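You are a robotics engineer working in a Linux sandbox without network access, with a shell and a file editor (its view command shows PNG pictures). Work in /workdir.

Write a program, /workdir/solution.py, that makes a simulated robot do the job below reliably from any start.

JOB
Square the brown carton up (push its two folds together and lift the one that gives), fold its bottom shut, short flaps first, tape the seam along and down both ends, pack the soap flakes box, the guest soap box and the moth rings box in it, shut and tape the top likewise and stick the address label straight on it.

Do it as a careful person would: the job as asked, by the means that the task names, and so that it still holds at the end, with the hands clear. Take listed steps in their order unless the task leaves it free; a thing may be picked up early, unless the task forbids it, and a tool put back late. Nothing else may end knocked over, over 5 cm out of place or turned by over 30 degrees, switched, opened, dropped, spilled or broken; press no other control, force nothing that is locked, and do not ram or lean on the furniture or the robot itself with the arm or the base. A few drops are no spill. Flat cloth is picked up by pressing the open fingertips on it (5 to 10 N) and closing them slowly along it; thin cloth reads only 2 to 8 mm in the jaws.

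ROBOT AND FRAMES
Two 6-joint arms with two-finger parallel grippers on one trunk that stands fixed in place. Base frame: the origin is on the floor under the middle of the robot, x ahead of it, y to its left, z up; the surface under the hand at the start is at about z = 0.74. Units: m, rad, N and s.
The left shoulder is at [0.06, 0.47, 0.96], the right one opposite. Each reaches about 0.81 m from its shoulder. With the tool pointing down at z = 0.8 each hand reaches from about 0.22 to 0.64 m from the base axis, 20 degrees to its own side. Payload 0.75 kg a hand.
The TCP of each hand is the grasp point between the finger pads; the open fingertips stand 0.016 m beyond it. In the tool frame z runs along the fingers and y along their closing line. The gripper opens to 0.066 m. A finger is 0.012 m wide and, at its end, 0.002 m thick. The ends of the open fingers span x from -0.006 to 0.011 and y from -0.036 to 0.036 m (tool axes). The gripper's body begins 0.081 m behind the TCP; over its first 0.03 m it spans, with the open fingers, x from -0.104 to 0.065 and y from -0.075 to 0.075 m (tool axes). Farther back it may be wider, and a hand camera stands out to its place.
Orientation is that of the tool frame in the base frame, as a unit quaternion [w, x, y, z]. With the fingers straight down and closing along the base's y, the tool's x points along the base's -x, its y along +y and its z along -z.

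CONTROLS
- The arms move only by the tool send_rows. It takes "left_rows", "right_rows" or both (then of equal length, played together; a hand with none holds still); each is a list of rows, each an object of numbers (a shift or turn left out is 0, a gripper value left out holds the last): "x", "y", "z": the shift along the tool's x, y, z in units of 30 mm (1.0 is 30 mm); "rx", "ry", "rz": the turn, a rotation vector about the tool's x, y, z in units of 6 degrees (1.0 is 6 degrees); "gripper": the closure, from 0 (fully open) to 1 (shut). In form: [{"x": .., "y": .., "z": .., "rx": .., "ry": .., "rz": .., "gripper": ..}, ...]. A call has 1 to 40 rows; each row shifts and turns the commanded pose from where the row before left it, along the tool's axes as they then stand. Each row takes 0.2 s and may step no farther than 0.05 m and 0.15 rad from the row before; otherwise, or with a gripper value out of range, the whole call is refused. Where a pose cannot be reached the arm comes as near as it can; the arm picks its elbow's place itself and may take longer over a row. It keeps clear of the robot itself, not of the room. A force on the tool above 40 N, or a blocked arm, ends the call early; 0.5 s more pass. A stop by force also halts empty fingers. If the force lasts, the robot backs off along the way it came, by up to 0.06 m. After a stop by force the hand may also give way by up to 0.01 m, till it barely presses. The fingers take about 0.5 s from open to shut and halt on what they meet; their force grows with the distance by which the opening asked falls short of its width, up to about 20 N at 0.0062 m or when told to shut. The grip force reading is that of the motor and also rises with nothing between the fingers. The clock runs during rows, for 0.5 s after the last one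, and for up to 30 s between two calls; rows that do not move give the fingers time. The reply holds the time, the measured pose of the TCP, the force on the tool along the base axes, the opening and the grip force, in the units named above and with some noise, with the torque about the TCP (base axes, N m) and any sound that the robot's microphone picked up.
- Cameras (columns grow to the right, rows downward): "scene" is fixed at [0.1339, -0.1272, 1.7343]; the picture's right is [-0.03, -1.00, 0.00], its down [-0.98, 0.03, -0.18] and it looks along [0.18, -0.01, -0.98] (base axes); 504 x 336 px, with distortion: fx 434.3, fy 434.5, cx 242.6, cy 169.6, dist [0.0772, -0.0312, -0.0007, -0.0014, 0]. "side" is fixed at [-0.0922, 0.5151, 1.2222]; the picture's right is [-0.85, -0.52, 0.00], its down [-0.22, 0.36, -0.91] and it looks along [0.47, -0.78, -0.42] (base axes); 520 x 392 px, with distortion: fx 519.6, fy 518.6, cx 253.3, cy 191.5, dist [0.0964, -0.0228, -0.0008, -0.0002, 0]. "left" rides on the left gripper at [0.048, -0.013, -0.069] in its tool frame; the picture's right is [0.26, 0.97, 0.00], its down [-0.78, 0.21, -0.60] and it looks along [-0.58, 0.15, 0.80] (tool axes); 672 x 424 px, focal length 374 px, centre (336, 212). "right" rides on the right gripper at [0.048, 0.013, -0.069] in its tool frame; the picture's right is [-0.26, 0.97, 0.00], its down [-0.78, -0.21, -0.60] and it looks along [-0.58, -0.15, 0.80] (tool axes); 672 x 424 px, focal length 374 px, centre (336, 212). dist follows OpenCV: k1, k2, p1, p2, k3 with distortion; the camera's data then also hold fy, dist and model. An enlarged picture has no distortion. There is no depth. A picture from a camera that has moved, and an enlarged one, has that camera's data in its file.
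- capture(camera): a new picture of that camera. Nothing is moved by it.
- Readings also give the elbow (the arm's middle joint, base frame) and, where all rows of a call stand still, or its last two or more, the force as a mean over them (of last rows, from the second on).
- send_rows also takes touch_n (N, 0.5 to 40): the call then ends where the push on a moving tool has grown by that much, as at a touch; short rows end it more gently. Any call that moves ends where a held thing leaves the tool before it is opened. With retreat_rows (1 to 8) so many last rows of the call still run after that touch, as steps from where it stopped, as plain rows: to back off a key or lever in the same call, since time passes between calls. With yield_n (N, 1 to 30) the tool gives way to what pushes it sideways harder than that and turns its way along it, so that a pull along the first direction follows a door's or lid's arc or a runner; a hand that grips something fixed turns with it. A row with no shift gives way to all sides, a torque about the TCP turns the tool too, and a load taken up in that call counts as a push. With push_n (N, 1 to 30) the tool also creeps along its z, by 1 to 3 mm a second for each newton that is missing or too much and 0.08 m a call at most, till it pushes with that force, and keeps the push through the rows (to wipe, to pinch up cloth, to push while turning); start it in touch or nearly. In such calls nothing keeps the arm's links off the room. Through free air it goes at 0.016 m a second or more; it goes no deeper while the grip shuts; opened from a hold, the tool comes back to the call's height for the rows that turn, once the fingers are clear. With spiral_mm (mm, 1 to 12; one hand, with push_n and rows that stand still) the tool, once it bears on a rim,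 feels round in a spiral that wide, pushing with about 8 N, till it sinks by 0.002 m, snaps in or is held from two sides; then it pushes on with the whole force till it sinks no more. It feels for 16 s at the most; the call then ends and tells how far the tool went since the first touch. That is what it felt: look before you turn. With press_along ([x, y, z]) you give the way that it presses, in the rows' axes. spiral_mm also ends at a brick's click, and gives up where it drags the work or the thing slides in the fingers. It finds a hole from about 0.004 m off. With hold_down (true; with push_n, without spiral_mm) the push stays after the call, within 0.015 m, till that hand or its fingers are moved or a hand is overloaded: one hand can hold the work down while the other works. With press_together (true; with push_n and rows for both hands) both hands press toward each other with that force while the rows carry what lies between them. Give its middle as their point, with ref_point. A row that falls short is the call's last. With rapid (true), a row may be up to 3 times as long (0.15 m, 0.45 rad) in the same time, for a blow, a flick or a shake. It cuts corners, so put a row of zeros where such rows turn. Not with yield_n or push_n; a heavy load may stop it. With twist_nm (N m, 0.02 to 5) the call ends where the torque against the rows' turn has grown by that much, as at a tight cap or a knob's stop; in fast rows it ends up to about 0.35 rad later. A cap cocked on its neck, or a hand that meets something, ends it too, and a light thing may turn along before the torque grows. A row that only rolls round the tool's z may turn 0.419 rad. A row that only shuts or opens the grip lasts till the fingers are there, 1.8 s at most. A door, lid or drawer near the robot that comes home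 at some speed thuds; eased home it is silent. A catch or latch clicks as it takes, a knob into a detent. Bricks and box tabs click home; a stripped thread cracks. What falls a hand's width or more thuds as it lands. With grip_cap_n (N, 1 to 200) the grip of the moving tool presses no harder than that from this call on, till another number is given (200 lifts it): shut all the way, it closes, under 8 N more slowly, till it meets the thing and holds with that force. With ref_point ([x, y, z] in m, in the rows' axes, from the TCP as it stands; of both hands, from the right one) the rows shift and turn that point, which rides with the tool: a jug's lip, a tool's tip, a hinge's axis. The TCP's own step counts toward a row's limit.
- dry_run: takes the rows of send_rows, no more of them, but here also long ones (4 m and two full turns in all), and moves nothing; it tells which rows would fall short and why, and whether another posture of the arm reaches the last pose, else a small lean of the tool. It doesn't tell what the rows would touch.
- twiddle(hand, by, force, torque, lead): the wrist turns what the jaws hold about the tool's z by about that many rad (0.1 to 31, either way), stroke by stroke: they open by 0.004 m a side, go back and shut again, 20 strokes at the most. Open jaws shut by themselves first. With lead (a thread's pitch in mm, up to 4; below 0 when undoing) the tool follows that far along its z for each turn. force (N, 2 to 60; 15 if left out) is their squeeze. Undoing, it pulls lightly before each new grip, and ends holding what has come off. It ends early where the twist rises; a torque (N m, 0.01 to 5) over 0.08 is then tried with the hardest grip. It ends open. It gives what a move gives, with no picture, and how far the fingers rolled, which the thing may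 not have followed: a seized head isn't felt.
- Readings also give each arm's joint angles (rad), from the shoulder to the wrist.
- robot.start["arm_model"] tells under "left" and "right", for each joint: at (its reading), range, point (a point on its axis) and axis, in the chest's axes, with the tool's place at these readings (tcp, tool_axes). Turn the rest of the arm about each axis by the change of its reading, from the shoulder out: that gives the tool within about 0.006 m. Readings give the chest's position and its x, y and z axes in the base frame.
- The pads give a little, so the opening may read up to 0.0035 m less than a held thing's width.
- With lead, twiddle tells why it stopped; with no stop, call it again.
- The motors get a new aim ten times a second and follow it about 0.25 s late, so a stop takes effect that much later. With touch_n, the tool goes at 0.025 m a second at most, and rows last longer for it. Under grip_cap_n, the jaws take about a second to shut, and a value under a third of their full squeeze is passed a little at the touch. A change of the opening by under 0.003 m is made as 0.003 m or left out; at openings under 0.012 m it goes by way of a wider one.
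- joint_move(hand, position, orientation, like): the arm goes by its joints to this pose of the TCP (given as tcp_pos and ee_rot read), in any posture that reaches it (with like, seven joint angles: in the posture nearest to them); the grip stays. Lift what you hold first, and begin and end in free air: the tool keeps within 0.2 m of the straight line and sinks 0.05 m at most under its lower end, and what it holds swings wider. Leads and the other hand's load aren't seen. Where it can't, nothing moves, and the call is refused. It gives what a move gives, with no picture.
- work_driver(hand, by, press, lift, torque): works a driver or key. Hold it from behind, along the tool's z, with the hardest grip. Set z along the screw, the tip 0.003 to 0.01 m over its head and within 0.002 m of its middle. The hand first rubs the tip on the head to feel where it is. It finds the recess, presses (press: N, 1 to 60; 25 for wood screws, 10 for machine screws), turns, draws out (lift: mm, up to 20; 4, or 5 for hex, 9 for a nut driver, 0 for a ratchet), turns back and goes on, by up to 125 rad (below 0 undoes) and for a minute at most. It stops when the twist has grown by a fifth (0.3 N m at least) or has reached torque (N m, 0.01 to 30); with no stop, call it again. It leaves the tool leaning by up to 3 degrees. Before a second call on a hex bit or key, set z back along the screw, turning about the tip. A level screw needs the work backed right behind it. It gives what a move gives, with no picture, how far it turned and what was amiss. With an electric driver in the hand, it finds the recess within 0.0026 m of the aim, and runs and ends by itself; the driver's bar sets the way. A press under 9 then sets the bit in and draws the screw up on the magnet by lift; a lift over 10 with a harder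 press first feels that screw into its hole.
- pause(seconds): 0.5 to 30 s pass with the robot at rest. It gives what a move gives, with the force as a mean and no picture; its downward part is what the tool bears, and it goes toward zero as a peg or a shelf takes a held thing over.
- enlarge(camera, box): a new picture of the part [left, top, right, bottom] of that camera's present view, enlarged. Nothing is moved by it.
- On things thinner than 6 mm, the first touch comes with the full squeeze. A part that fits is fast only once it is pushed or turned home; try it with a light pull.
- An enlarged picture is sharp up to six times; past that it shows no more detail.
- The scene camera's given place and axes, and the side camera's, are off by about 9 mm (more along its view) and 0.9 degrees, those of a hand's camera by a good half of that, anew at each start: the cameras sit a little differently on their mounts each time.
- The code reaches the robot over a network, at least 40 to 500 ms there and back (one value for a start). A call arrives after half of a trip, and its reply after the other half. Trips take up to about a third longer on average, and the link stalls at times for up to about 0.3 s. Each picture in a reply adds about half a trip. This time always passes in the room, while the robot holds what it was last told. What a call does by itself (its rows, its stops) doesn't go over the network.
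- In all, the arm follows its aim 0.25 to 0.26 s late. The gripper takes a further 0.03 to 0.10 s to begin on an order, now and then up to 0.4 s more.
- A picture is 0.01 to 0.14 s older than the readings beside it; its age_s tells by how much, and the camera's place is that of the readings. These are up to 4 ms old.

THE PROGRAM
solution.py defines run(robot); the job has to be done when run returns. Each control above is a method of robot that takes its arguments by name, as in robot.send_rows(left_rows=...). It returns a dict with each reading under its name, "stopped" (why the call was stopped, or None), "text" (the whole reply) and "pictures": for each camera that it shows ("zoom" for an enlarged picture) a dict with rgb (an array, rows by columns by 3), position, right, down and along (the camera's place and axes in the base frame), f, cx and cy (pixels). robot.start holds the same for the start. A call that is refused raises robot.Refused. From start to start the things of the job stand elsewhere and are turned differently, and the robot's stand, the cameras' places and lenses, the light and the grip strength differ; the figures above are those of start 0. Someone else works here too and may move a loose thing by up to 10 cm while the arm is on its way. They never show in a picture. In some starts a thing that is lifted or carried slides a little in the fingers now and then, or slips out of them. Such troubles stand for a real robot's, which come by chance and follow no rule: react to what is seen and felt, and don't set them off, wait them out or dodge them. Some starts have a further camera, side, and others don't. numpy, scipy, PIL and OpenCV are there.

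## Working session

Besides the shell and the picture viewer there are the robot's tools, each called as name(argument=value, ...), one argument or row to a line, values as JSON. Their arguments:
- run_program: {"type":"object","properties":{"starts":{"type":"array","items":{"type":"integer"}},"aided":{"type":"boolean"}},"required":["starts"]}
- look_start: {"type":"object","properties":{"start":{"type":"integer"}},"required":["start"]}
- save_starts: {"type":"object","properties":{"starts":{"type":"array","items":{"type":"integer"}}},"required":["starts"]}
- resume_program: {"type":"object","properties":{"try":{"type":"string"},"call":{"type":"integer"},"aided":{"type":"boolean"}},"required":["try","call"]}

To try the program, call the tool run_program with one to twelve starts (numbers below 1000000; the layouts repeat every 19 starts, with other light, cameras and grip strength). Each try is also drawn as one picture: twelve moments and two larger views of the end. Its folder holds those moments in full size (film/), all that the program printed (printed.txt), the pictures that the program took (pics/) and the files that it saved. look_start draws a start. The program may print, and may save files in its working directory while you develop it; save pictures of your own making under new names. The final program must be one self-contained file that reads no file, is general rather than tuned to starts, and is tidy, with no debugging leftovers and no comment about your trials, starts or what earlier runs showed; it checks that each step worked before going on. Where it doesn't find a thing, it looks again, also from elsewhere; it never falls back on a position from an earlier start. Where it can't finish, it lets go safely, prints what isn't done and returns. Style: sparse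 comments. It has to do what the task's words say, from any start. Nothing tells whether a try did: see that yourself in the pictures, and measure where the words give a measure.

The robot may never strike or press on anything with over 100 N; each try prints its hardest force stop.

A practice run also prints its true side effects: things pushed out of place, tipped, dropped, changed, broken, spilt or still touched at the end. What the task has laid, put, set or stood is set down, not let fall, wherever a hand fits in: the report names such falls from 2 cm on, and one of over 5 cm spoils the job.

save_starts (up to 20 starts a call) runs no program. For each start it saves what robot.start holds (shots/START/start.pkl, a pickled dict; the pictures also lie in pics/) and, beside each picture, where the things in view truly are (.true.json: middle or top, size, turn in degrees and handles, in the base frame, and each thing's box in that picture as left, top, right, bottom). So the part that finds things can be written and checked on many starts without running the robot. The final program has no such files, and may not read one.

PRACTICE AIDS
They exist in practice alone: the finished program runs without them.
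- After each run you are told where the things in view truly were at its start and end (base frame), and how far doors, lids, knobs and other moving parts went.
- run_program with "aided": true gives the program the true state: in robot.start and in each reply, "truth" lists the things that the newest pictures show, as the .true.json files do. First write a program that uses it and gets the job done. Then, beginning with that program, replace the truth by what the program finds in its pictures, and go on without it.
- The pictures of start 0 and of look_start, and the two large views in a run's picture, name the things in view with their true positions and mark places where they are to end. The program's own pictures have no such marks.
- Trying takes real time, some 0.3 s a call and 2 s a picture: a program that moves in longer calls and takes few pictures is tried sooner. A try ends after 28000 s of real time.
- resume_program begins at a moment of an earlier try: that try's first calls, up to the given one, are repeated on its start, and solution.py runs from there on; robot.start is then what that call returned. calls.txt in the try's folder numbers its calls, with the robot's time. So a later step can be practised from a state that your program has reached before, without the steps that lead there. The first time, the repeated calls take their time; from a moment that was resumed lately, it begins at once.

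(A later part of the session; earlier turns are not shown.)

run_program(
  starts=[32,35,36,28,50,19,20,22,33,49],
  aided=true,
)

```text
start 32: the program ran to its end; ended at 1562 s after 792 calls; force stops 0; side effects: none; picture: runs/091_start32/film.png
truly, at the start (base frame, m): brown carton middle [0.402, -0.29, 0.742], turned -105.0 degrees; soap flakes box middle [0.413, -0.044, 0.77], turned -66.0 degrees; brown carton inside top [0.362, -0.279, 0.818], turned -105.0 degrees; guest soap box middle [0.41, 0.059, 0.76], turned 78.0 degrees; moth rings box middle [0.275, 0.005, 0.771], turned -74.0 degrees; address label middle [0.549, 0.026, 0.815], turned -94.0 degrees; label feeder middle [0.575, 0.024, 0.777], turned -94.0 degrees; brown carton left bottom flap middle [0.331, -0.24, 0.748], turned to 0.0 degrees (shut 90.0, open 0.0); brown carton front bottom flap middle [0.319, -0.268, 0.742], turned to 0.0 degrees (shut 90.0, open 0.0); brown carton left wall middle [0.41, -0.261, 0.748], turned to 2.0 degrees (shut 90.0, open 0.0); brown carton back bottom flap middle [0.28, -0.413, 0.751], turned to 0.0 degrees (shut 90.0, open 0.0); brown carton back wall middle [0.364, -0.435, 0.751], turned to 178.0 degrees (shut 90.0, open 0.0); brown carton left top flap middle [0.49, -0.282, 0.748], turned to 0.0 degrees (shut 90.0, open 0.0); brown carton front top flap middle [0.486, -0.312, 0.742], turned to 0.0 degrees (shut 90.0, open 0.0); brown carton back top flap middle [0.447, -0.457, 0.751], turned to 0.0 degrees (shut 90.0, open 0.0); carton leaflet middle [0.661, -0.286, 0.873], turned -86.0 degrees
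truly, at the end (base frame, m): brown carton middle [0.436, -0.154, 0.79], turned -91.0 degrees; soap flakes box middle [0.372, -0.193, 0.777], turned -91.0 degrees; brown carton inside top [0.359, -0.152, 0.748], turned -91.0 degrees; guest soap box middle [0.331, -0.117, 0.767], turned 89.0 degrees; moth rings box middle [0.396, -0.12, 0.778], turned -91.0 degrees; address label middle [0.331, -0.147, 0.84], turned 178.0 degrees; red tape gun middle [0.404, -0.648, 0.769], turned -22.0 degrees
truly, parts that move: brown carton left bottom flap turns from 90 (shut) to 0 (open) degrees: 0 at the start, 0 to 92.2 on the way, 89.7 at the end; brown carton front bottom flap turns from 90 (shut) to 0 (open) degrees: 0 at the start, -5.6 to 90.4 on the way, 90 at the end; brown carton left wall turns from 90 (shut) to 0 (open) degrees: 2 at the start, 2 to 92.5 on the way, 89.5 at the end; brown carton back bottom flap turns from 90 (shut) to 0 (open) degrees: 0 at the start, -1.5 to 90.3 on the way, 90 at the end; brown carton back wall turns from 90 (shut) to 0 (open) degrees: 178 at the start, 87.5 to 178 on the way, 90.5 at the end; brown carton left top flap turns from 90 (shut) to 0 (open) degrees: 0 at the start, -54.6 to 90.6 on the way, 89.9 at the end; brown carton front top flap turns from 90 (shut) to 0 (open) degrees: 0 at the start, -47.5 to 90.3 on the way, 90.2 at the end; brown carton back top flap turns from 90 (shut) to 0 (open) degrees: 0 at the start, -44.5 to 90.4 on the way, 90.2 at the end
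finished | call 792 real 1781

start 35: the program ran to its end; ended at 1710 s after 788 calls; force stops 0; side effects: none; picture: runs/091_start35/film.png
truly, at the start (base frame, m): soap flakes box middle [0.405, 0.045, 0.77], turned -86.0 degrees; brown carton inside top [0.3, -0.153, 0.818], turned -62.0 degrees; guest soap box middle [0.361, 0.152, 0.76], turned -41.0 degrees; moth rings box middle [0.307, 0.061, 0.771], turned -90.0 degrees; address label middle [0.524, 0.064, 0.815], turned -90.0 degrees; brown carton back wall middle [0.407, -0.267, 0.751], turned to 178.0 degrees (shut 90.0, open 0.0); brown carton right wall middle [0.421, -0.294, 0.744], turned to 2.0 degrees (shut 90.0, open 0.0); brown carton back top flap middle [0.483, -0.227, 0.751], turned to 0.0 degrees (shut 90.0, open 0.0); brown carton right top flap middle [0.494, -0.256, 0.744], turned to -0.0 degrees (shut 90.0, open 0.0); carton leaflet middle [0.672, -0.259, 0.873], turned -84.0 degrees; brown carton right bottom flap middle [0.348, -0.332, 0.744], turned to -0.0 degrees (shut 90.0, open 0.0); brown carton back bottom flap middle [0.33, -0.307, 0.751], turned to 0.0 degrees (shut 90.0, open 0.0); brown carton front top flap middle [0.414, -0.094, 0.742], turned to 0.0 degrees (shut 90.0, open 0.0); label feeder middle [0.55, 0.064, 0.777], turned -90.0 degrees; brown carton left top flap middle [0.397, -0.069, 0.748], turned to 0.0 degrees (shut 90.0, open 0.0); brown carton left wall middle [0.324, -0.107, 0.748], turned to 2.0 degrees (shut 90.0, open 0.0)
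truly, at the end (base frame, m): brown carton middle [0.434, -0.148, 0.79], turned -92.0 degrees; soap flakes box middle [0.37, -0.186, 0.777], turned -92.0 degrees; brown carton inside top [0.357, -0.145, 0.748], turned -92.0 degrees; guest soap box middle [0.332, -0.108, 0.767], turned -93.0 degrees; moth rings box middle [0.4, -0.112, 0.778], turned 178.0 degrees; address label middle [0.328, -0.139, 0.84], turned 177.0 degrees
truly, parts that move: brown carton back wall turns from 90 (shut) to 0 (open) degrees: 178 at the start, 89.6 to 178 on the way, 90.5 at the end; brown carton right wall turns from 90 (shut) to 0 (open) degrees: 2 at the start, 2 to 90.4 on the way, 89.5 at the end; brown carton back top flap turns from 90 (shut) to 0 (open) degrees: 0 at the start, -46.9 to 90.3 on the way, 90.2 at the end; brown carton right top flap turns from 90 (shut) to 0 (open) degrees: -0 at the start, -53.7 to 96.1 on the way, 89.9 at the end; brown carton right bottom flap turns from 90 (shut) to 0 (open) degrees: -0 at the start, -0 to 93.8 on the way, 89.7 at the end; brown carton back bottom flap turns from 90 (shut) to 0 (open) degrees: 0 at the start, -5.2 to 90.3 on the way, 90 at the end; brown carton front top flap turns from 90 (shut) to 0 (open) degrees: 0 at the start, -48.9 to 90.3 on the way, 90.2 at the end; brown carton left top flap turns from 90 (shut) to 0 (open) degrees: 0 at the start, -55.1 to 90 on the way, 89.9 at the end
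finished | call 788 real 1921

start 36: the program ran to its end; ended at 1391 s after 786 calls; force stops 0; side effects: none; picture: runs/091_start36/film.png
truly, at the start (base frame, m): soap flakes box middle [0.35, 0.148, 0.77], turned -5.0 degrees; brown carton inside top [0.299, -0.094, 0.818], turned -102.0 degrees; guest soap box middle [0.362, 0.255, 0.76], turned -18.0 degrees; moth rings box middle [0.226, 0.187, 0.771], turned -10.0 degrees; address label middle [0.471, 0.153, 0.815], turned -75.0 degrees; label feeder middle [0.496, 0.159, 0.777], turned -75.0 degrees; brown carton left wall middle [0.347, -0.073, 0.748], turned to 2.0 degrees (shut 90.0, open 0.0); brown carton left bottom flap middle [0.266, -0.056, 0.748], turned to 0.0 degrees (shut 90.0, open 0.0); brown carton left top flap middle [0.428, -0.089, 0.748], turned to 0.0 degrees (shut 90.0, open 0.0); brown carton front bottom flap middle [0.256, -0.085, 0.742], turned to 0.0 degrees (shut 90.0, open 0.0); brown carton front top flap middle [0.425, -0.119, 0.742], turned to 0.0 degrees (shut 90.0, open 0.0); brown carton back wall middle [0.311, -0.249, 0.751], turned to 178.0 degrees (shut 90.0, open 0.0); brown carton back bottom flap middle [0.226, -0.232, 0.751], turned to 0.0 degrees (shut 90.0, open 0.0); brown carton back top flap middle [0.395, -0.266, 0.751], turned to 0.0 degrees (shut 90.0, open 0.0); brown carton right wall middle [0.305, -0.279, 0.744], turned to 2.0 degrees (shut 90.0, open 0.0); carton leaflet middle [0.61, -0.166, 0.873], turned -89.0 degrees
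truly, at the end (base frame, m): brown carton middle [0.443, -0.155, 0.79], turned -92.0 degrees; soap flakes box middle [0.375, -0.191, 0.777], turned 88.0 degrees; brown carton inside top [0.367, -0.153, 0.748], turned -92.0 degrees; guest soap box middle [0.339, -0.115, 0.767], turned -91.0 degrees; moth rings box middle [0.411, -0.12, 0.778], turned -91.0 degrees; address label middle [0.335, -0.148, 0.84], turned 178.0 degrees; red tape gun middle [0.385, -0.512, 0.769], turned -24.0 degrees
truly, parts that move: brown carton left wall turns from 90 (shut) to 0 (open) degrees: 2 at the start, 2 to 92.2 on the way, 89.5 at the end; brown carton left bottom flap turns from 90 (shut) to 0 (open) degrees: 0 at the start, -0.1 to 93.8 on the way, 89.7 at the end; brown carton left top flap turns from 90 (shut) to 0 (open) degrees: 0 at the start, -53.2 to 92.6 on the way, 89.9 at the end; brown carton front bottom flap turns from 90 (shut) to 0 (open) degrees: 0 at the start, -4.8 to 90.4 on the way, 90 at the end; brown carton front top flap turns from 90 (shut) to 0 (open) degrees: 0 at the start, -48.1 to 90.3 on the way, 90.2 at the end; brown carton back wall turns from 90 (shut) to 0 (open) degrees: 178 at the start, 87.8 to 178 on the way, 90.5 at the end; brown carton back bottom flap turns from 90 (shut) to 0 (open) degrees: 0 at the start, -1.5 to 90.3 on the way, 90 at the end; brown carton back top flap turns from 90 (shut) to 0 (open) degrees: 0 at the start, -46.9 to 90.4 on the way, 90.2 at the end
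finished | call 786 real 1659

start 28: the program ran to its end; ended at 1837 s after 1045 calls; force stops 0; side effects: none; picture: runs/091_start28/film.png
truly, at the start (base frame, m): brown carton middle [0.349, -0.131, 0.742], turned -93.0 degrees; soap flakes box middle [0.337, 0.082, 0.77], turned -97.0 degrees; brown carton inside top [0.307, -0.128, 0.818], turned -93.0 degrees; guest soap box middle [0.336, 0.189, 0.76], turned -134.0 degrees; moth rings box middle [0.225, 0.115, 0.771], turned -115.0 degrees; address label middle [0.486, 0.107, 0.815], turned -75.0 degrees; brown carton back wall middle [0.34, -0.28, 0.751], turned to 178.0 degrees (shut 90.0, open 0.0); brown carton back top flap middle [0.426, -0.286, 0.751], turned to 0.0 degrees (shut 90.0, open 0.0); carton leaflet middle [0.592, -0.22, 0.873], turned -86.0 degrees; brown carton left wall middle [0.351, -0.101, 0.748], turned to 2.0 degrees (shut 90.0, open 0.0); brown carton front top flap middle [0.435, -0.136, 0.742], turned to 0.0 degrees (shut 90.0, open 0.0); brown carton right wall middle [0.338, -0.311, 0.744], turned to 2.0 degrees (shut 90.0, open 0.0); brown carton left top flap middle [0.433, -0.106, 0.748], turned to 0.0 degrees (shut 90.0, open 0.0); brown carton back bottom flap middle [0.254, -0.275, 0.751], turned to 0.0 degrees (shut 90.0, open 0.0); brown carton right top flap middle [0.42, -0.315, 0.744], turned to -0.0 degrees (shut 90.0, open 0.0); brown carton front bottom flap middle [0.263, -0.126, 0.742], turned to 0.0 degrees (shut 90.0, open 0.0)
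truly, at the end (base frame, m): brown carton middle [0.432, -0.156, 0.79], turned -95.0 degrees; soap flakes box middle [0.367, -0.195, 0.777], turned -95.0 degrees; brown carton inside top [0.355, -0.149, 0.748], turned -95.0 degrees; guest soap box middle [0.331, -0.113, 0.767], turned -95.0 degrees; moth rings box middle [0.396, -0.127, 0.778], turned 176.0 degrees; address label middle [0.326, -0.146, 0.84], turned 175.0 degrees
truly, parts that move: brown carton back wall turns from 90 (shut) to 0 (open) degrees: 178 at the start, 88.4 to 178 on the way, 92.6 at the end; brown carton back top flap turns from 90 (shut) to 0 (open) degrees: 0 at the start, -44.8 to 90.3 on the way, 90.2 at the end; brown carton left wall turns from 90 (shut) to 0 (open) degrees: 2 at the start, 2 to 91.6 on the way, 87.4 at the end; brown carton front top flap turns from 90 (shut) to 0 (open) degrees: 0 at the start, -47.6 to 90.3 on the way, 90.2 at the end; brown carton right wall turns from 90 (shut) to 0 (open) degrees: 2 at the start, 2 to 91.6 on the way, 87.4 at the end; brown carton left top flap turns from 90 (shut) to 0 (open) degrees: 0 at the start, -54.1 to 90 on the way, 89.9 at the end; brown carton back bottom flap turns from 90 (shut) to 0 (open) degrees: 0 at the start, -3.7 to 90.3 on the way, 90 at the end; brown carton right top flap turns from 90 (shut) to 0 (open) degrees: -0 at the start, -55.1 to 94.8 on the way, 89.9 at the end
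394 to watch tape is missing on the left; trying again
495 to watch tape is missing on the left; trying again
900 to watch tape is missing on the left; trying again
finished | call 1045 real 2104

start 50: the program ran to its end; ended at 1584 s after 794 calls; force stops 0; side effects: none; picture: runs/091_start50/film.png
truly, at the start (base frame, m): brown carton middle [0.477, -0.18, 0.742], turned -82.0 degrees; soap flakes box middle [0.41, 0.114, 0.77], turned -94.0 degrees; brown carton inside top [0.435, -0.186, 0.818], turned -82.0 degrees; guest soap box middle [0.448, 0.23, 0.76], turned -92.0 degrees; moth rings box middle [0.322, 0.152, 0.771], turned -96.0 degrees; address label middle [0.553, 0.154, 0.815], turned -76.0 degrees; brown carton left bottom flap middle [0.391, -0.161, 0.748], turned to 0.0 degrees (shut 90.0, open 0.0); brown carton front bottom flap middle [0.391, -0.192, 0.742], turned to 0.0 degrees (shut 90.0, open 0.0); brown carton back bottom flap middle [0.413, -0.34, 0.751], turned to 0.0 degrees (shut 90.0, open 0.0); brown carton left wall middle [0.472, -0.15, 0.748], turned to 2.0 degrees (shut 90.0, open 0.0); brown carton right bottom flap middle [0.421, -0.369, 0.744], turned to -0.0 degrees (shut 90.0, open 0.0); brown carton back wall middle [0.498, -0.328, 0.751], turned to 178.0 degrees (shut 90.0, open 0.0); label feeder middle [0.578, 0.16, 0.777], turned -76.0 degrees; brown carton right wall middle [0.502, -0.358, 0.744], turned to 2.0 degrees (shut 90.0, open 0.0); brown carton left top flap middle [0.554, -0.138, 0.748], turned to 0.0 degrees (shut 90.0, open 0.0); brown carton front top flap middle [0.562, -0.167, 0.742], turned to 0.0 degrees (shut 90.0, open 0.0)
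truly, at the end (base frame, m): brown carton middle [0.436, -0.151, 0.79], turned -91.0 degrees; soap flakes box middle [0.373, -0.191, 0.777], turned -91.0 degrees; brown carton inside top [0.36, -0.15, 0.748], turned -91.0 degrees; guest soap box middle [0.332, -0.115, 0.767], turned 89.0 degrees; moth rings box middle [0.401, -0.118, 0.778], turned 179.0 degrees; address label middle [0.33, -0.147, 0.84], turned 179.0 degrees
truly, parts that move: brown carton left bottom flap turns from 90 (shut) to 0 (open) degrees: 0 at the start, 0 to 91.4 on the way, 89.7 at the end; brown carton front bottom flap turns from 90 (shut) to 0 (open) degrees: 0 at the start, -5.8 to 90.3 on the way, 90 at the end; brown carton back bottom flap turns from 90 (shut) to 0 (open) degrees: 0 at the start, -4.2 to 90.1 on the way, 90 at the end; brown carton left wall turns from 90 (shut) to 0 (open) degrees: 2 at the start, 2 to 91.8 on the way, 89.6 at the end; brown carton right bottom flap turns from 90 (shut) to 0 (open) degrees: -0 at the start, -0 to 94.4 on the way, 89.7 at the end; brown carton back wall turns from 90 (shut) to 0 (open) degrees: 178 at the start, 88.2 to 178 on the way, 90.4 at the end; brown carton right wall turns from 90 (shut) to 0 (open) degrees: 2 at the start, 2 to 91.8 on the way, 89.6 at the end; brown carton left top flap turns from 90 (shut) to 0 (open) degrees: 0 at the start, -52.7 to 91.5 on the way, 89.9 at the end
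finished | call 794 real 1766

start 19: the program ran to its end; ended at 1520 s after 897 calls; force stops 3, the hardest at 55 N; side effects: none; picture: runs/091_start19/film.png
truly, at the start (base frame, m): brown carton middle [0.344, -0.189, 0.742], turned -103.0 degrees; soap flakes box middle [0.309, 0.015, 0.77], turned 15.0 degrees; brown carton inside top [0.303, -0.18, 0.818], turned -103.0 degrees; guest soap box middle [0.327, 0.127, 0.76], turned -74.0 degrees; moth rings box middle [0.227, 0.054, 0.771], turned -115.0 degrees; address label middle [0.468, 0.078, 0.815], turned -112.0 degrees; brown carton back wall middle [0.31, -0.335, 0.751], turned to 178.0 degrees (shut 90.0, open 0.0); brown carton left bottom flap middle [0.271, -0.141, 0.748], turned to 0.0 degrees (shut 90.0, open 0.0); label feeder middle [0.492, 0.068, 0.777], turned -112.0 degrees; brown carton back bottom flap middle [0.226, -0.316, 0.751], turned to 0.0 degrees (shut 90.0, open 0.0); brown carton back top flap middle [0.394, -0.355, 0.751], turned to 0.0 degrees (shut 90.0, open 0.0); brown carton left wall middle [0.351, -0.16, 0.748], turned to 2.0 degrees (shut 90.0, open 0.0); brown carton front bottom flap middle [0.26, -0.17, 0.742], turned to 0.0 degrees (shut 90.0, open 0.0); brown carton front top flap middle [0.428, -0.209, 0.742], turned to 0.0 degrees (shut 90.0, open 0.0); brown carton left top flap middle [0.431, -0.179, 0.748], turned to 0.0 degrees (shut 90.0, open 0.0); carton leaflet middle [0.615, -0.26, 0.873], turned -97.0 degrees
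truly, at the end (base frame, m): brown carton middle [0.419, -0.161, 0.79], turned -94.0 degrees; soap flakes box middle [0.351, -0.199, 0.777], turned -94.0 degrees; brown carton inside top [0.342, -0.155, 0.748], turned -94.0 degrees; guest soap box middle [0.317, -0.117, 0.767], turned -94.0 degrees; moth rings box middle [0.387, -0.125, 0.778], turned 176.0 degrees; address label middle [0.31, -0.148, 0.84], turned 175.0 degrees; red tape gun middle [0.38, -0.626, 0.769], turned -24.0 degrees
truly, parts that move: brown carton back wall turns from 90 (shut) to 0 (open) degrees: 178 at the start, 87.9 to 178 on the way, 91.3 at the end; brown carton left bottom flap turns from 90 (shut) to 0 (open) degrees: 0 at the start, 0 to 92.4 on the way, 89.7 at the end; brown carton back bottom flap turns from 90 (shut) to 0 (open) degrees: 0 at the start, -1.5 to 90.3 on the way, 90 at the end; brown carton back top flap turns from 90 (shut) to 0 (open) degrees: 0 at the start, -44.8 to 90.4 on the way, 90.2 at the end; brown carton left wall turns from 90 (shut) to 0 (open) degrees: 2 at the start, 2 to 92.1 on the way, 88.7 at the end; brown carton front bottom flap turns from 90 (shut) to 0 (open) degrees: 0 at the start, -2.4 to 90.4 on the way, 90 at the end; brown carton front top flap turns from 90 (shut) to 0 (open) degrees: 0 at the start, -48.9 to 90.3 on the way, 90.2 at the end; brown carton left top flap turns from 90 (shut) to 0 (open) degrees: 0 at the start, -55.9 to 91.4 on the way, 89.9 at the end
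162 slide.clamp a hand was stopped; trying again
201 slide.clamp a hand was stopped; trying again
240 slide.clamp a hand was stopped; trying again
finished | call 897 real 1760

start 20: the program ran to its end; ended at 774 s after 445 calls; force stops 5, the hardest at 58 N; side effects: none; picture: runs/091_start20/film.png
truly, at the start (base frame, m): brown carton middle [0.424, -0.168, 0.742], turned -107.0 degrees; soap flakes box middle [0.466, 0.095, 0.77], turned -91.0 degrees; brown carton inside top [0.384, -0.156, 0.818], turned -107.0 degrees; guest soap box middle [0.436, 0.196, 0.76], turned -29.0 degrees; moth rings box middle [0.283, 0.086, 0.771], turned -85.0 degrees; address label middle [0.601, 0.123, 0.815], turned -106.0 degrees; brown carton left bottom flap middle [0.354, -0.115, 0.748], turned to 0.0 degrees (shut 90.0, open 0.0); brown carton front bottom flap middle [0.342, -0.143, 0.742], turned to 0.0 degrees (shut 90.0, open 0.0); brown carton left wall middle [0.433, -0.139, 0.748], turned to 2.0 degrees (shut 90.0, open 0.0); brown carton back bottom flap middle [0.298, -0.287, 0.751], turned to 0.0 degrees (shut 90.0, open 0.0); brown carton back wall middle [0.381, -0.312, 0.751], turned to 178.0 degrees (shut 90.0, open 0.0); brown carton left top flap middle [0.512, -0.163, 0.748], turned to 0.0 degrees (shut 90.0, open 0.0); brown carton right bottom flap middle [0.293, -0.317, 0.744], turned to -0.0 degrees (shut 90.0, open 0.0); brown carton front top flap middle [0.507, -0.193, 0.742], turned to 0.0 degrees (shut 90.0, open 0.0); label feeder middle [0.626, 0.116, 0.777], turned -106.0 degrees; brown carton back top flap middle [0.464, -0.337, 0.751], turned to 0.0 degrees (shut 90.0, open 0.0)
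truly, at the end (base frame, m): brown carton middle [0.36, -0.106, 0.742], turned -108.0 degrees; soap flakes box middle [0.411, 0.417, 0.77], turned -91.0 degrees; brown carton inside top [0.32, -0.093, 0.818], turned -108.0 degrees; guest soap box middle [0.459, 0.317, 0.76], turned -134.0 degrees; moth rings box middle [0.314, 0.44, 0.771], turned -90.0 degrees; address label middle [0.601, 0.123, 0.815], turned -106.0 degrees; brown carton left wall middle [0.369, -0.078, 0.748], turned to 2.0 degrees (shut 90.0, open 0.0); brown carton right wall middle [0.305, -0.278, 0.744], turned to 2.0 degrees (shut 90.0, open 0.0); brown carton left top flap middle [0.448, -0.103, 0.748], turned to 0.0 degrees (shut 90.0, open 0.0); brown carton left bottom flap middle [0.291, -0.052, 0.748], turned to 0.0 degrees (shut 90.0, open 0.0); brown carton back wall middle [0.314, -0.249, 0.751], turned to 178.0 degrees (shut 90.0, open 0.0); brown carton right top flap middle [0.383, -0.303, 0.744], turned to -0.0 degrees (shut 90.0, open 0.0); brown carton front top flap middle [0.442, -0.133, 0.742], turned to 0.0 degrees (shut 90.0, open 0.0); brown carton front bottom flap middle [0.278, -0.08, 0.742], turned to 0.0 degrees (shut 90.0, open 0.0); brown carton back bottom flap middle [0.232, -0.223, 0.751], turned to 0.0 degrees (shut 90.0, open 0.0); brown carton back top flap middle [0.396, -0.275, 0.751], turned to 0.0 degrees (shut 90.0, open 0.0)
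truly, parts that move: brown carton left bottom flap turns from 90 (shut) to 0 (open) degrees: 0 at the start, 0 to 0 on the way, 0 at the end; brown carton front bottom flap turns from 90 (shut) to 0 (open) degrees: 0 at the start, 0 to 0 on the way, 0 at the end; brown carton left wall turns from 90 (shut) to 0 (open) degrees: 2 at the start, 2 to 2 on the way, 2 at the end; brown carton back bottom flap turns from 90 (shut) to 0 (open) degrees: 0 at the start, 0 to 0 on the way, 0 at the end; brown carton back wall turns from 90 (shut) to 0 (open) degrees: 178 at the start, 178 to 178 on the way, 178 at the end; brown carton left top flap turns from 90 (shut) to 0 (open) degrees: 0 at the start, 0 to 0 on the way, 0 at the end; brown carton right bottom flap turns from 90 (shut) to 0 (open) degrees: -0 at the start, -0 to -0 on the way, -0 at the end; brown carton front top flap turns from 90 (shut) to 0 (open) degrees: 0 at the start, 0 to 0 on the way, 0 at the end
257 slide.clamp a hand was stopped; trying again
302 slide.clamp a hand was stopped; trying again
348 slide.clamp a hand was stopped; trying again
394 slide.clamp a hand was stopped; trying again
440 slide.clamp a hand was stopped
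2 square the carton up: Trouble('it failed five times') | call 445 real 669

start 22: the program ran to its end; ended at 1596 s after 798 calls; force stops 0; side effects: none; picture: runs/091_start22/film.png
truly, at the start (base frame, m): brown carton middle [0.313, -0.057, 0.742], turned -81.0 degrees; soap flakes box middle [0.317, 0.153, 0.77], turned -96.0 degrees; brown carton inside top [0.272, -0.063, 0.818], turned -81.0 degrees; guest soap box middle [0.281, 0.281, 0.76], turned 80.0 degrees; moth rings box middle [0.222, 0.181, 0.771], turned -79.0 degrees; address label middle [0.473, 0.24, 0.815], turned -116.0 degrees; label feeder middle [0.496, 0.229, 0.777], turned -116.0 degrees; brown carton left wall middle [0.309, -0.027, 0.748], turned to 2.0 degrees (shut 90.0, open 0.0); brown carton left bottom flap middle [0.227, -0.04, 0.748], turned to 0.0 degrees (shut 90.0, open 0.0); brown carton front bottom flap middle [0.228, -0.07, 0.742], turned to 0.0 degrees (shut 90.0, open 0.0); brown carton left top flap middle [0.39, -0.014, 0.748], turned to 0.0 degrees (shut 90.0, open 0.0); brown carton front top flap middle [0.399, -0.044, 0.742], turned to 0.0 degrees (shut 90.0, open 0.0); brown carton back wall middle [0.336, -0.205, 0.751], turned to 178.0 degrees (shut 90.0, open 0.0); brown carton back bottom flap middle [0.251, -0.218, 0.751], turned to 0.0 degrees (shut 90.0, open 0.0); brown carton back top flap middle [0.422, -0.192, 0.751], turned to 0.0 degrees (shut 90.0, open 0.0); carton leaflet middle [0.617, -0.09, 0.873], turned -90.0 degrees
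truly, at the end (base frame, m): brown carton middle [0.429, -0.152, 0.79], turned -91.0 degrees; soap flakes box middle [0.363, -0.192, 0.777], turned -91.0 degrees; brown carton inside top [0.352, -0.151, 0.748], turned -91.0 degrees; guest soap box middle [0.324, -0.115, 0.767], turned 89.0 degrees; moth rings box middle [0.393, -0.119, 0.778], turned 180.0 degrees; address label middle [0.318, -0.145, 0.84], turned 179.0 degrees
truly, parts that move: brown carton left wall turns from 90 (shut) to 0 (open) degrees: 2 at the start, 2 to 94.7 on the way, 89.5 at the end; brown carton left bottom flap turns from 90 (shut) to 0 (open) degrees: 0 at the start, 0 to 93.1 on the way, 89.7 at the end; brown carton front bottom flap turns from 90 (shut) to 0 (open) degrees: 0 at the start, -2.5 to 90.4 on the way, 90 at the end; brown carton left top flap turns from 90 (shut) to 0 (open) degrees: 0 at the start, -56.4 to 90 on the way, 89.9 at the end; brown carton front top flap turns from 90 (shut) to 0 (open) degrees: 0 at the start, -49 to 90.3 on the way, 90.2 at the end; brown carton back wall turns from 90 (shut) to 0 (open) degrees: 178 at the start, 85.3 to 178 on the way, 90.5 at the end; brown carton back bottom flap turns from 90 (shut) to 0 (open) degrees: 0 at the start, -1.4 to 90.3 on the way, 90 at the end; brown carton back top flap turns from 90 (shut) to 0 (open) degrees: 0 at the start, -45.3 to 90.3 on the way, 90.2 at the end
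finished | call 798 real 1892

start 33: the program ran to its end; ended at 1547 s after 778 calls; force stops 0; side effects: none; picture: runs/091_start33/film.png
truly, at the start (base frame, m): brown carton middle [0.402, -0.058, 0.742], turned -70.0 degrees; soap flakes box middle [0.449, 0.158, 0.77], turned -108.0 degrees; brown carton inside top [0.363, -0.072, 0.818], turned -70.0 degrees; guest soap box middle [0.413, 0.255, 0.76], turned -88.0 degrees; moth rings box middle [0.32, 0.122, 0.771], turned -101.0 degrees; address label middle [0.552, 0.153, 0.815], turned -93.0 degrees; brown carton left bottom flap middle [0.314, -0.058, 0.748], turned to 0.0 degrees (shut 90.0, open 0.0); brown carton front bottom flap middle [0.321, -0.087, 0.742], turned to 0.0 degrees (shut 90.0, open 0.0); brown carton back bottom flap middle [0.373, -0.228, 0.751], turned to 0.0 degrees (shut 90.0, open 0.0); brown carton left wall middle [0.392, -0.029, 0.748], turned to 2.0 degrees (shut 90.0, open 0.0); brown carton right bottom flap middle [0.387, -0.255, 0.744], turned to -0.0 degrees (shut 90.0, open 0.0); brown carton back wall middle [0.454, -0.198, 0.751], turned to 178.0 degrees (shut 90.0, open 0.0); brown carton right wall middle [0.464, -0.227, 0.744], turned to 2.0 degrees (shut 90.0, open 0.0); brown carton left top flap middle [0.469, -0.001, 0.748], turned to 0.0 degrees (shut 90.0, open 0.0); brown carton front top flap middle [0.483, -0.028, 0.742], turned to 0.0 degrees (shut 90.0, open 0.0); label feeder middle [0.578, 0.152, 0.777], turned -93.0 degrees
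truly, at the end (base frame, m): brown carton middle [0.43, -0.153, 0.79], turned -90.0 degrees; soap flakes box middle [0.366, -0.193, 0.777], turned 90.0 degrees; brown carton inside top [0.353, -0.153, 0.748], turned -90.0 degrees; guest soap box middle [0.326, -0.118, 0.767], turned 90.0 degrees; moth rings box middle [0.397, -0.127, 0.778], turned 90.0 degrees; address label middle [0.324, -0.148, 0.84], turned -180.0 degrees
truly, parts that move: brown carton left bottom flap turns from 90 (shut) to 0 (open) degrees: 0 at the start, 0 to 93.2 on the way, 89.7 at the end; brown carton front bottom flap turns from 90 (shut) to 0 (open) degrees: 0 at the start, -2.9 to 90.4 on the way, 90 at the end; brown carton back bottom flap turns from 90 (shut) to 0 (open) degrees: 0 at the start, -4.8 to 90.3 on the way, 90 at the end; brown carton left wall turns from 90 (shut) to 0 (open) degrees: 2 at the start, 2 to 92.1 on the way, 89.5 at the end; brown carton right bottom flap turns from 90 (shut) to 0 (open) degrees: -0 at the start, -0 to 93.6 on the way, 89.7 at the end; brown carton back wall turns from 90 (shut) to 0 (open) degrees: 178 at the start, 87.9 to 178 on the way, 90.5 at the end; brown carton right wall turns from 90 (shut) to 0 (open) degrees: 2 at the start, 2 to 92.1 on the way, 89.5 at the end; brown carton left top flap turns from 90 (shut) to 0 (open) degrees: 0 at the start, -56 to 93 on the way, 89.9 at the end
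finished | call 778 real 1761

start 49: the program ran to its end; ended at 1659 s after 807 calls; force stops 0; side effects: none; picture: runs/091_start49/film.png
truly, at the start (base frame, m): brown carton middle [0.468, 0.016, 0.742], turned -83.0 degrees; soap flakes box middle [0.45, 0.187, 0.77], turned -127.0 degrees; brown carton inside top [0.426, 0.011, 0.818], turned -83.0 degrees; guest soap box middle [0.391, 0.293, 0.76], turned 154.0 degrees; moth rings box middle [0.321, 0.185, 0.771], turned -93.0 degrees; address label middle [0.608, 0.225, 0.815], turned -94.0 degrees; label feeder middle [0.634, 0.224, 0.777], turned -94.0 degrees; brown carton left bottom flap middle [0.383, 0.036, 0.748], turned to 0.0 degrees (shut 90.0, open 0.0); brown carton left wall middle [0.465, 0.046, 0.748], turned to 2.0 degrees (shut 90.0, open 0.0); brown carton front bottom flap middle [0.382, 0.006, 0.742], turned to 0.0 degrees (shut 90.0, open 0.0); brown carton back bottom flap middle [0.4, -0.143, 0.751], turned to 0.0 degrees (shut 90.0, open 0.0); brown carton left top flap middle [0.547, 0.056, 0.748], turned to 0.0 degrees (shut 90.0, open 0.0); brown carton right bottom flap middle [0.407, -0.172, 0.744], turned to -0.0 degrees (shut 90.0, open 0.0); brown carton front top flap middle [0.554, 0.026, 0.742], turned to 0.0 degrees (shut 90.0, open 0.0); brown carton back wall middle [0.486, -0.133, 0.751], turned to 178.0 degrees (shut 90.0, open 0.0); brown carton back top flap middle [0.571, -0.123, 0.751], turned to 0.0 degrees (shut 90.0, open 0.0)
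truly, at the end (base frame, m): brown carton middle [0.436, -0.159, 0.79], turned -91.0 degrees; soap flakes box middle [0.367, -0.199, 0.777], turned -91.0 degrees; brown carton inside top [0.359, -0.158, 0.748], turned -91.0 degrees; guest soap box middle [0.329, -0.122, 0.767], turned 89.0 degrees; moth rings box middle [0.398, -0.124, 0.778], turned -91.0 degrees; address label middle [0.327, -0.15, 0.84], turned 179.0 degrees
truly, parts that move: brown carton left bottom flap turns from 90 (shut) to 0 (open) degrees: 0 at the start, 0 to 94.4 on the way, 89.7 at the end; brown carton left wall turns from 90 (shut) to 0 (open) degrees: 2 at the start, 2 to 90.4 on the way, 89.5 at the end; brown carton front bottom flap turns from 90 (shut) to 0 (open) degrees: 0 at the start, -5.5 to 90.5 on the way, 90 at the end; brown carton back bottom flap turns from 90 (shut) to 0 (open) degrees: 0 at the start, -3.8 to 90.3 on the way, 90 at the end; brown carton left top flap turns from 90 (shut) to 0 (open) degrees: 0 at the start, -56.2 to 90.2 on the way, 89.9 at the end; brown carton right bottom flap turns from 90 (shut) to 0 (open) degrees: -0 at the start, -0 to 94.9 on the way, 89.7 at the end; brown carton front top flap turns from 90 (shut) to 0 (open) degrees: 0 at the start, -48.6 to 90.3 on the way, 90.2 at the end; brown carton back wall turns from 90 (shut) to 0 (open) degrees: 178 at the start, 89.6 to 178 on the way, 90.5 at the end
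finished | call 807 real 1861
```

```bash
cd /workdir; awk '$1>=150 && $1<=163' runs/091_start19/log.txt | cut -c1-200; grep -E "slide\.|READY slide|STOP" runs/091_start19/log.txt | tail -22 | cut -c1-130; echo; grep -E "slide\.|READY slide|STOP|tow\." runs/091_start20/log.txt | head -32 | cut -c1-150
```

```text
151 LOOK#8 moth rings box 447,391,-90.0 -> 449,391,-89.6 share 0.90 sl | T [0.439, 0.391, 0.771] -90.0 t0
151 STEP 2 square the carton up clock 248 real 279
152    to slide send_ L[-2, 0, -1] w65.9
153    to slide send_ L[-8, 12, 2] w65.9
154    to slide send_ R[1, 0, 0] w65.9
155    to slide send_ R[2, -2, 4] w65.9
155 READY slide left {'lean': 25} 4 slide right {'lean': 12} 15
159 LOOK#9 carton 356,-190,-102.8 w2 n0 r0 f0 l0 -> 356,-190,-102.9 w2 n0 r0 f0 l0 share 0.86 slr | T [0.344, -0.189, 0.742] -103.0 t0 w2/2 F0 R-0 B0 L0
160    slide.near send_ L[-9, 12, 3] w65.9 R[3, -1, 3] w65.9
161    slide.down send_ L[-6, 9, 3] w65.9 R[2, -1, 8] w65.9
162    slide.clamp send_ L[9, -14, 4] w65.9 R[-3, 1, 3] w65.9
162 STOP send_rows stopped in row 4 (right hand): the force on the tool passed its limit at 55 N (the readings are from after the stop); the commanded pose is now the measured one []
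162 NOTE slide.clamp a hand was stopped; trying again
163    recover joint R[0, -3, -1] w65.9
162    slide.clamp send_ L[9, -14, 4] w65.9 R[-3, 1, 3] w65.9
162 STOP send_rows stopped in row 4 (right hand): the force on the tool passed its limit at 55 N (the readings are from after the 
162 NOTE slide.clamp a hand was stopped; trying again
194 READY slide left {'lean': 25} 4 slide right {'lean': 12} 15
199    slide.near send_ L[-5, 7, 2] w65.9 R[2, 0, 4] w65.9
200    slide.down send_ L[-4, 6, 3] w65.9 R[-2, -2, 8] w65.7
201    slide.clamp send_ L[10, -13, 2] w65.7 R[-1, 1, 3] w65.9
201 STOP send_rows stopped in row 4 (right hand): the force on the tool passed its limit at 52 N (the readings are from after the 
201 NOTE slide.clamp a hand was stopped; trying again
233 READY slide left {'lean': 25} 4 slide right {'lean': 12} 15
238    slide.near send_ L[-7, 10, 3] w65.9 R[2, -1, 3] w65.9
239    slide.down send_ L[-5, 6, 3] w65.9 R[0, -2, 9] w65.9
240    slide.clamp send_ L[10, -14, 3] w65.7 R[-2, 1, 1] w65.9
240 STOP send_rows stopped in row 4 (right hand): the force on the tool passed its limit at 55 N (the readings are from after the 
240 NOTE slide.clamp a hand was stopped; trying again
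272 READY slide left {'lean': 25} 4 slide right {'lean': 12} 15
277    slide.near send_ L[-7, 10, 3] w65.9 R[3, -1, 4] w65.9
278    slide.down send_ L[-7, 12, 3] w65.9 R[0, 0, 4] w65.9
279    slide.clamp send_ L[-8, 13, 4] w65.7 R[-20, -22, 23] w64.8
280    slide.go send_ L[4, -1, 0] w65.9 R[-6, -11, 5] w65.9
281    slide.free send_ L[5, -9, -2] w65.7 R[-1, 2, 0] w65.9
282    slide.away send_ L[3, -3, -4] w65.9 R[-1, 1, -6] w65.9

238    tow.near send_ R[2, 1, 2] w0.0
239    tow.press send_ R[-2, -2, 21] w0.0
240    tow.go send_ R[-2, -10, 14] w0.0
241    tow.away send_ R[-1, 0, -5] w0.0
250 READY slide left {'lean': 12} 15 slide right {'lean': 12} 15
255    slide.near send_ L[-1, 1, 3] w65.6 R[0, 1, 3] w66.0
256    slide.down send_ L[-6, 8, 3] w65.6 R[-11, -12, 26] w66.0
257    slide.clamp send_ L[5, -6, -1] w65.6 R[-2, -6, 16] w66.0
257 STOP send_rows stopped in row 3 (right hand): the force on the tool passed its limit at 57 N (the readings are from after the stop); the commanded
257 NOTE slide.clamp a hand was stopped; trying again
295 READY slide left {'lean': 12} 15 slide right {'lean': 12} 15
300    slide.near send_ L[-6, 8, 2] w65.6 R[1, -1, 4] w66.0
301    slide.down send_ L[-4, 7, 3] w65.6 R[-13, -6, 20] w66.0
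302    slide.clamp send_ L[6, -7, -1] w65.6 R[-1, -4, 10] w66.0
302 STOP send_rows stopped in row 3 (right hand): the force on the tool passed its limit at 53 N (the readings are from after the stop); the commanded
302 NOTE slide.clamp a hand was stopped; trying again
341 READY slide left {'lean': 12} 15 slide right {'lean': 12} 15
346    slide.near send_ L[-7, 8, 2] w65.6 R[0, 0, 3] w66.0
347    slide.down send_ L[-8, 9, 2] w65.6 R[-10, -10, 21] w66.0
348    slide.clamp send_ L[6, -5, -1] w65.6 R[-3, -6, 15] w66.0
348 STOP send_rows stopped in row 3 (right hand): the force on the tool passed its limit at 58 N (the readings are from after the stop); the commanded
348 NOTE slide.clamp a hand was stopped; trying again
387 READY slide left {'lean': 12} 15 slide right {'lean': 12} 15
392    slide.near send_ L[-6, 9, 2] w65.6 R[0, 0, 3] w66.0
393    slide.down send_ L[-8, 10, 3] w65.6 R[-10, -11, 22] w66.0
394    slide.clamp send_ L[7, -10, 2] w65.6 R[-1, -6, 14] w66.0
394 STOP send_rows stopped in row 3 (right hand): the force on the tool passed its limit at 51 N (the readings are from after the stop); the commanded
394 NOTE slide.clamp a hand was stopped; trying again
433 READY slide left {'lean': 12} 15 slide right {'lean': 12} 15
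438    slide.near send_ L[0, 0, 2] w65.6 R[0, -1, 2] w66.0
439    slide.down send_ L[-8, 9, 2] w65.6 R[-10, -14, 24] w66.0
440    slide.clamp send_ L[5, -6, -2] w65.6 R[-3, -6, 16] w66.0
```

```bash
cd /workdir; OMP_NUM_THREADS=1 python /tmp/t7.py $(cd runs; ls -d 091_*) 2>&1 | cut -c1-210 | tail -30
```

```text
ok   19 B 480 16 z10 s7 g33 p(29,7,-33 l11 w23.0 r1) w(33,6,-4 l15 w22.8 r1) e(36,4,8 l15 w22.6 r0) t(138,5,9 l25 w22.6 r4) mv [ 2. -2.] -1 w 89.0
ok   19 T 799 9 z18 s7 g33 p(31,6,-33 l4 w23.0 r1) w(35,7,1 l8 w22.8 r1) e(37,6,-1 l14 w22.6 r0) t(142,4,2 l24 w22.6 r3) mv [ 2. -2.] -1 w 88.7
ok   22 B 400 11 z17 s-3 g34 p(32,6,-34 l6 w22.7 r1) w(35,6,-5 l10 w22.7 r1) e(36,4,-2 l14 w22.7 r1) t(140,1,2 l24 w22.7 r3) mv [ 4. -4.] -2 w 89.9
ok   22 T 701 6 z17 s-5 g33 p(28,4,-34 l1 w22.7 r1) w(29,-3,-6 l5 w23.1 r1) e(32,0,-0 l15 w22.7 r1) t(140,2,4 l24 w22.7 r3) mv [-3. -2.] -0 w 89.6
FAIL 28 B 365 13 z5 s8 g33 p(30,9,-35 l8 w23.0 r1) w(34,7,-8 l12 w22.8 r1) e(32,5,-5 l14 w22.8 r0) t(135,2,-3 l24 w22.8 r0) mv [109. -21.] -10 w 87.4
FAIL 28 B 466 16 z6 s9 g33 p(30,9,-36 l11 w22.8 r1) w(31,7,-9 l15 w22.8 r1) e(32,3,5 l15 w22.8 r0) t(128,1,2 l25 w22.8 r2) mv [ 96. -16.] -9 w 87.4
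ok   28 B 567 16 z9 s9 g33 p(29,7,-34 l11 w23.0 r1) w(32,5,-6 l15 w22.8 r1) e(35,3,7 l15 w22.6 r0) t(136,3,7 l25 w22.8 r4) mv [ 3. -1.] -0 w 87.5
FAIL 28 T 869 11 z29 s7 g33 p(27,3,-33 l7 w23.0 r1) w(36,5,-4 l10 w22.8 r1) e(38,4,-2 l14 w22.6 r0) t(146,1,-3 l24 w22.3 r0s) mv [ 4. -2.] -1 w 87.4
ok   28 T 947 9 z17 s9 g33 p(31,5,-31 l4 w22.8 r1) w(32,1,-6 l8 w23.0 r2) e(34,0,-1 l15 w22.8 r0) t(139,3,4 l25 w22.8 r2) mv [3. 1.] -0 w 87.4
ok   32 B 398 11 z18 s-3 g23 p(31,6,-37 l6 w23.2 r1) w(31,2,-7 l10 w23.2 r1) e(33,2,-2 l14 w23.0 r0) t(137,2,3 l25 w22.9 r4) mv [ 0. -1.] -0 w 89.8
ok   32 T 694 9 z18 s-1 g23 p(29,4,-34 l4 w23.0 r1) w(31,2,-3 l8 w23.2 r1) e(34,3,0 l15 w23.0 r1) t(139,4,3 l24 w22.9 r3) mv [-0. -1.] -0 w 89.5
ok   33 B 371 16 z17 s11 g33 p(34,6,-37 l10 w22.9 r1) w(34,5,-9 l15 w22.7 r1) e(38,5,6 l14 w22.4 r0) t(139,3,2 l24 w22.7 r4) mv [ 6. -2.] -2 w 89.8
ok   33 T 680 9 z17 s9 g33 p(28,5,-32 l5 w22.7 r1) w(33,2,-5 l8 w22.7 r1) e(34,2,-2 l15 w22.7 r0) t(140,4,4 l25 w22.7 r4) mv [ 5. -1.] -1 w 89.5
ok   35 B 384 9 z13 s-7 g21 p(32,4,-36 l4 w23.8 r1) w(34,4,-5 l8 w24.3 r1) e(32,2,1 l15 w23.2 r1) t(138,2,7 l25 w23.0 r3) mv [-1. -1.] -0 w 89.9
ok   35 T 688 6 z21 s-8 g21 p(30,1,-36 l1 w23.2 r1) w(31,-1,-6 l5 w23.6 r1) e(33,1,-1 l15 w23.0 r0) t(140,2,2 l24 w23.0 r4) mv [-2. -0.] -0 w 89.5
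ok   36 B 384 11 z20 s-4 g25 p(36,8,-35 l5 w23.0 r1) w(35,6,-8 l9 w23.0 r1) e(37,4,-2 l14 w22.8 r0) t(142,2,2 l24 w22.8 r4) mv [ 5. -4.] -3 w 89.8
ok   36 T 689 9 z19 s-3 g25 p(28,1,-32 l4 w23.2 r1) w(30,-3,-5 l8 w23.2 r1) e(33,0,1 l14 w23.0 r0) t(139,3,3 l24 w22.8 r4) mv [-2.  0.] -0 w 89.6
ok   49 B 374 13 z18 s-10 g26 p(27,3,-37 l8 w23.1 r1) w(31,2,-6 l12 w23.1 r1) e(34,4,-0 l15 w22.8 r1) t(139,2,3 l24 w22.8 r3) mv [ 1. -4.] -1 w 89.8
ok   49 T 712 6 z18 s-10 g25 p(28,1,-34 l1 w23.4 r1) w(30,3,1 l6 w23.4 r2) e(34,2,2 l15 w23.1 r0) t(140,3,4 l25 w23.1 r3) mv [-3. -1.] -0 w 89.5
ok   50 B 389 16 z17 s4 g33 p(30,5,-37 l11 w22.9 r1) w(34,6,-6 l15 w22.8 r1) e(38,3,4 l14 w22.6 r0) t(140,4,5 l24 w22.7 r4) mv [ 4. -2.] -1 w 89.9
ok   50 T 697 9 z19 s6 g34 p(29,5,-35 l4 w22.9 r1) w(30,1,-5 l8 w22.9 r1) e(34,3,0 l14 w22.8 r1) t(140,4,3 l24 w22.7 r3) mv [ 0. -1.] -0 w 89.6
```

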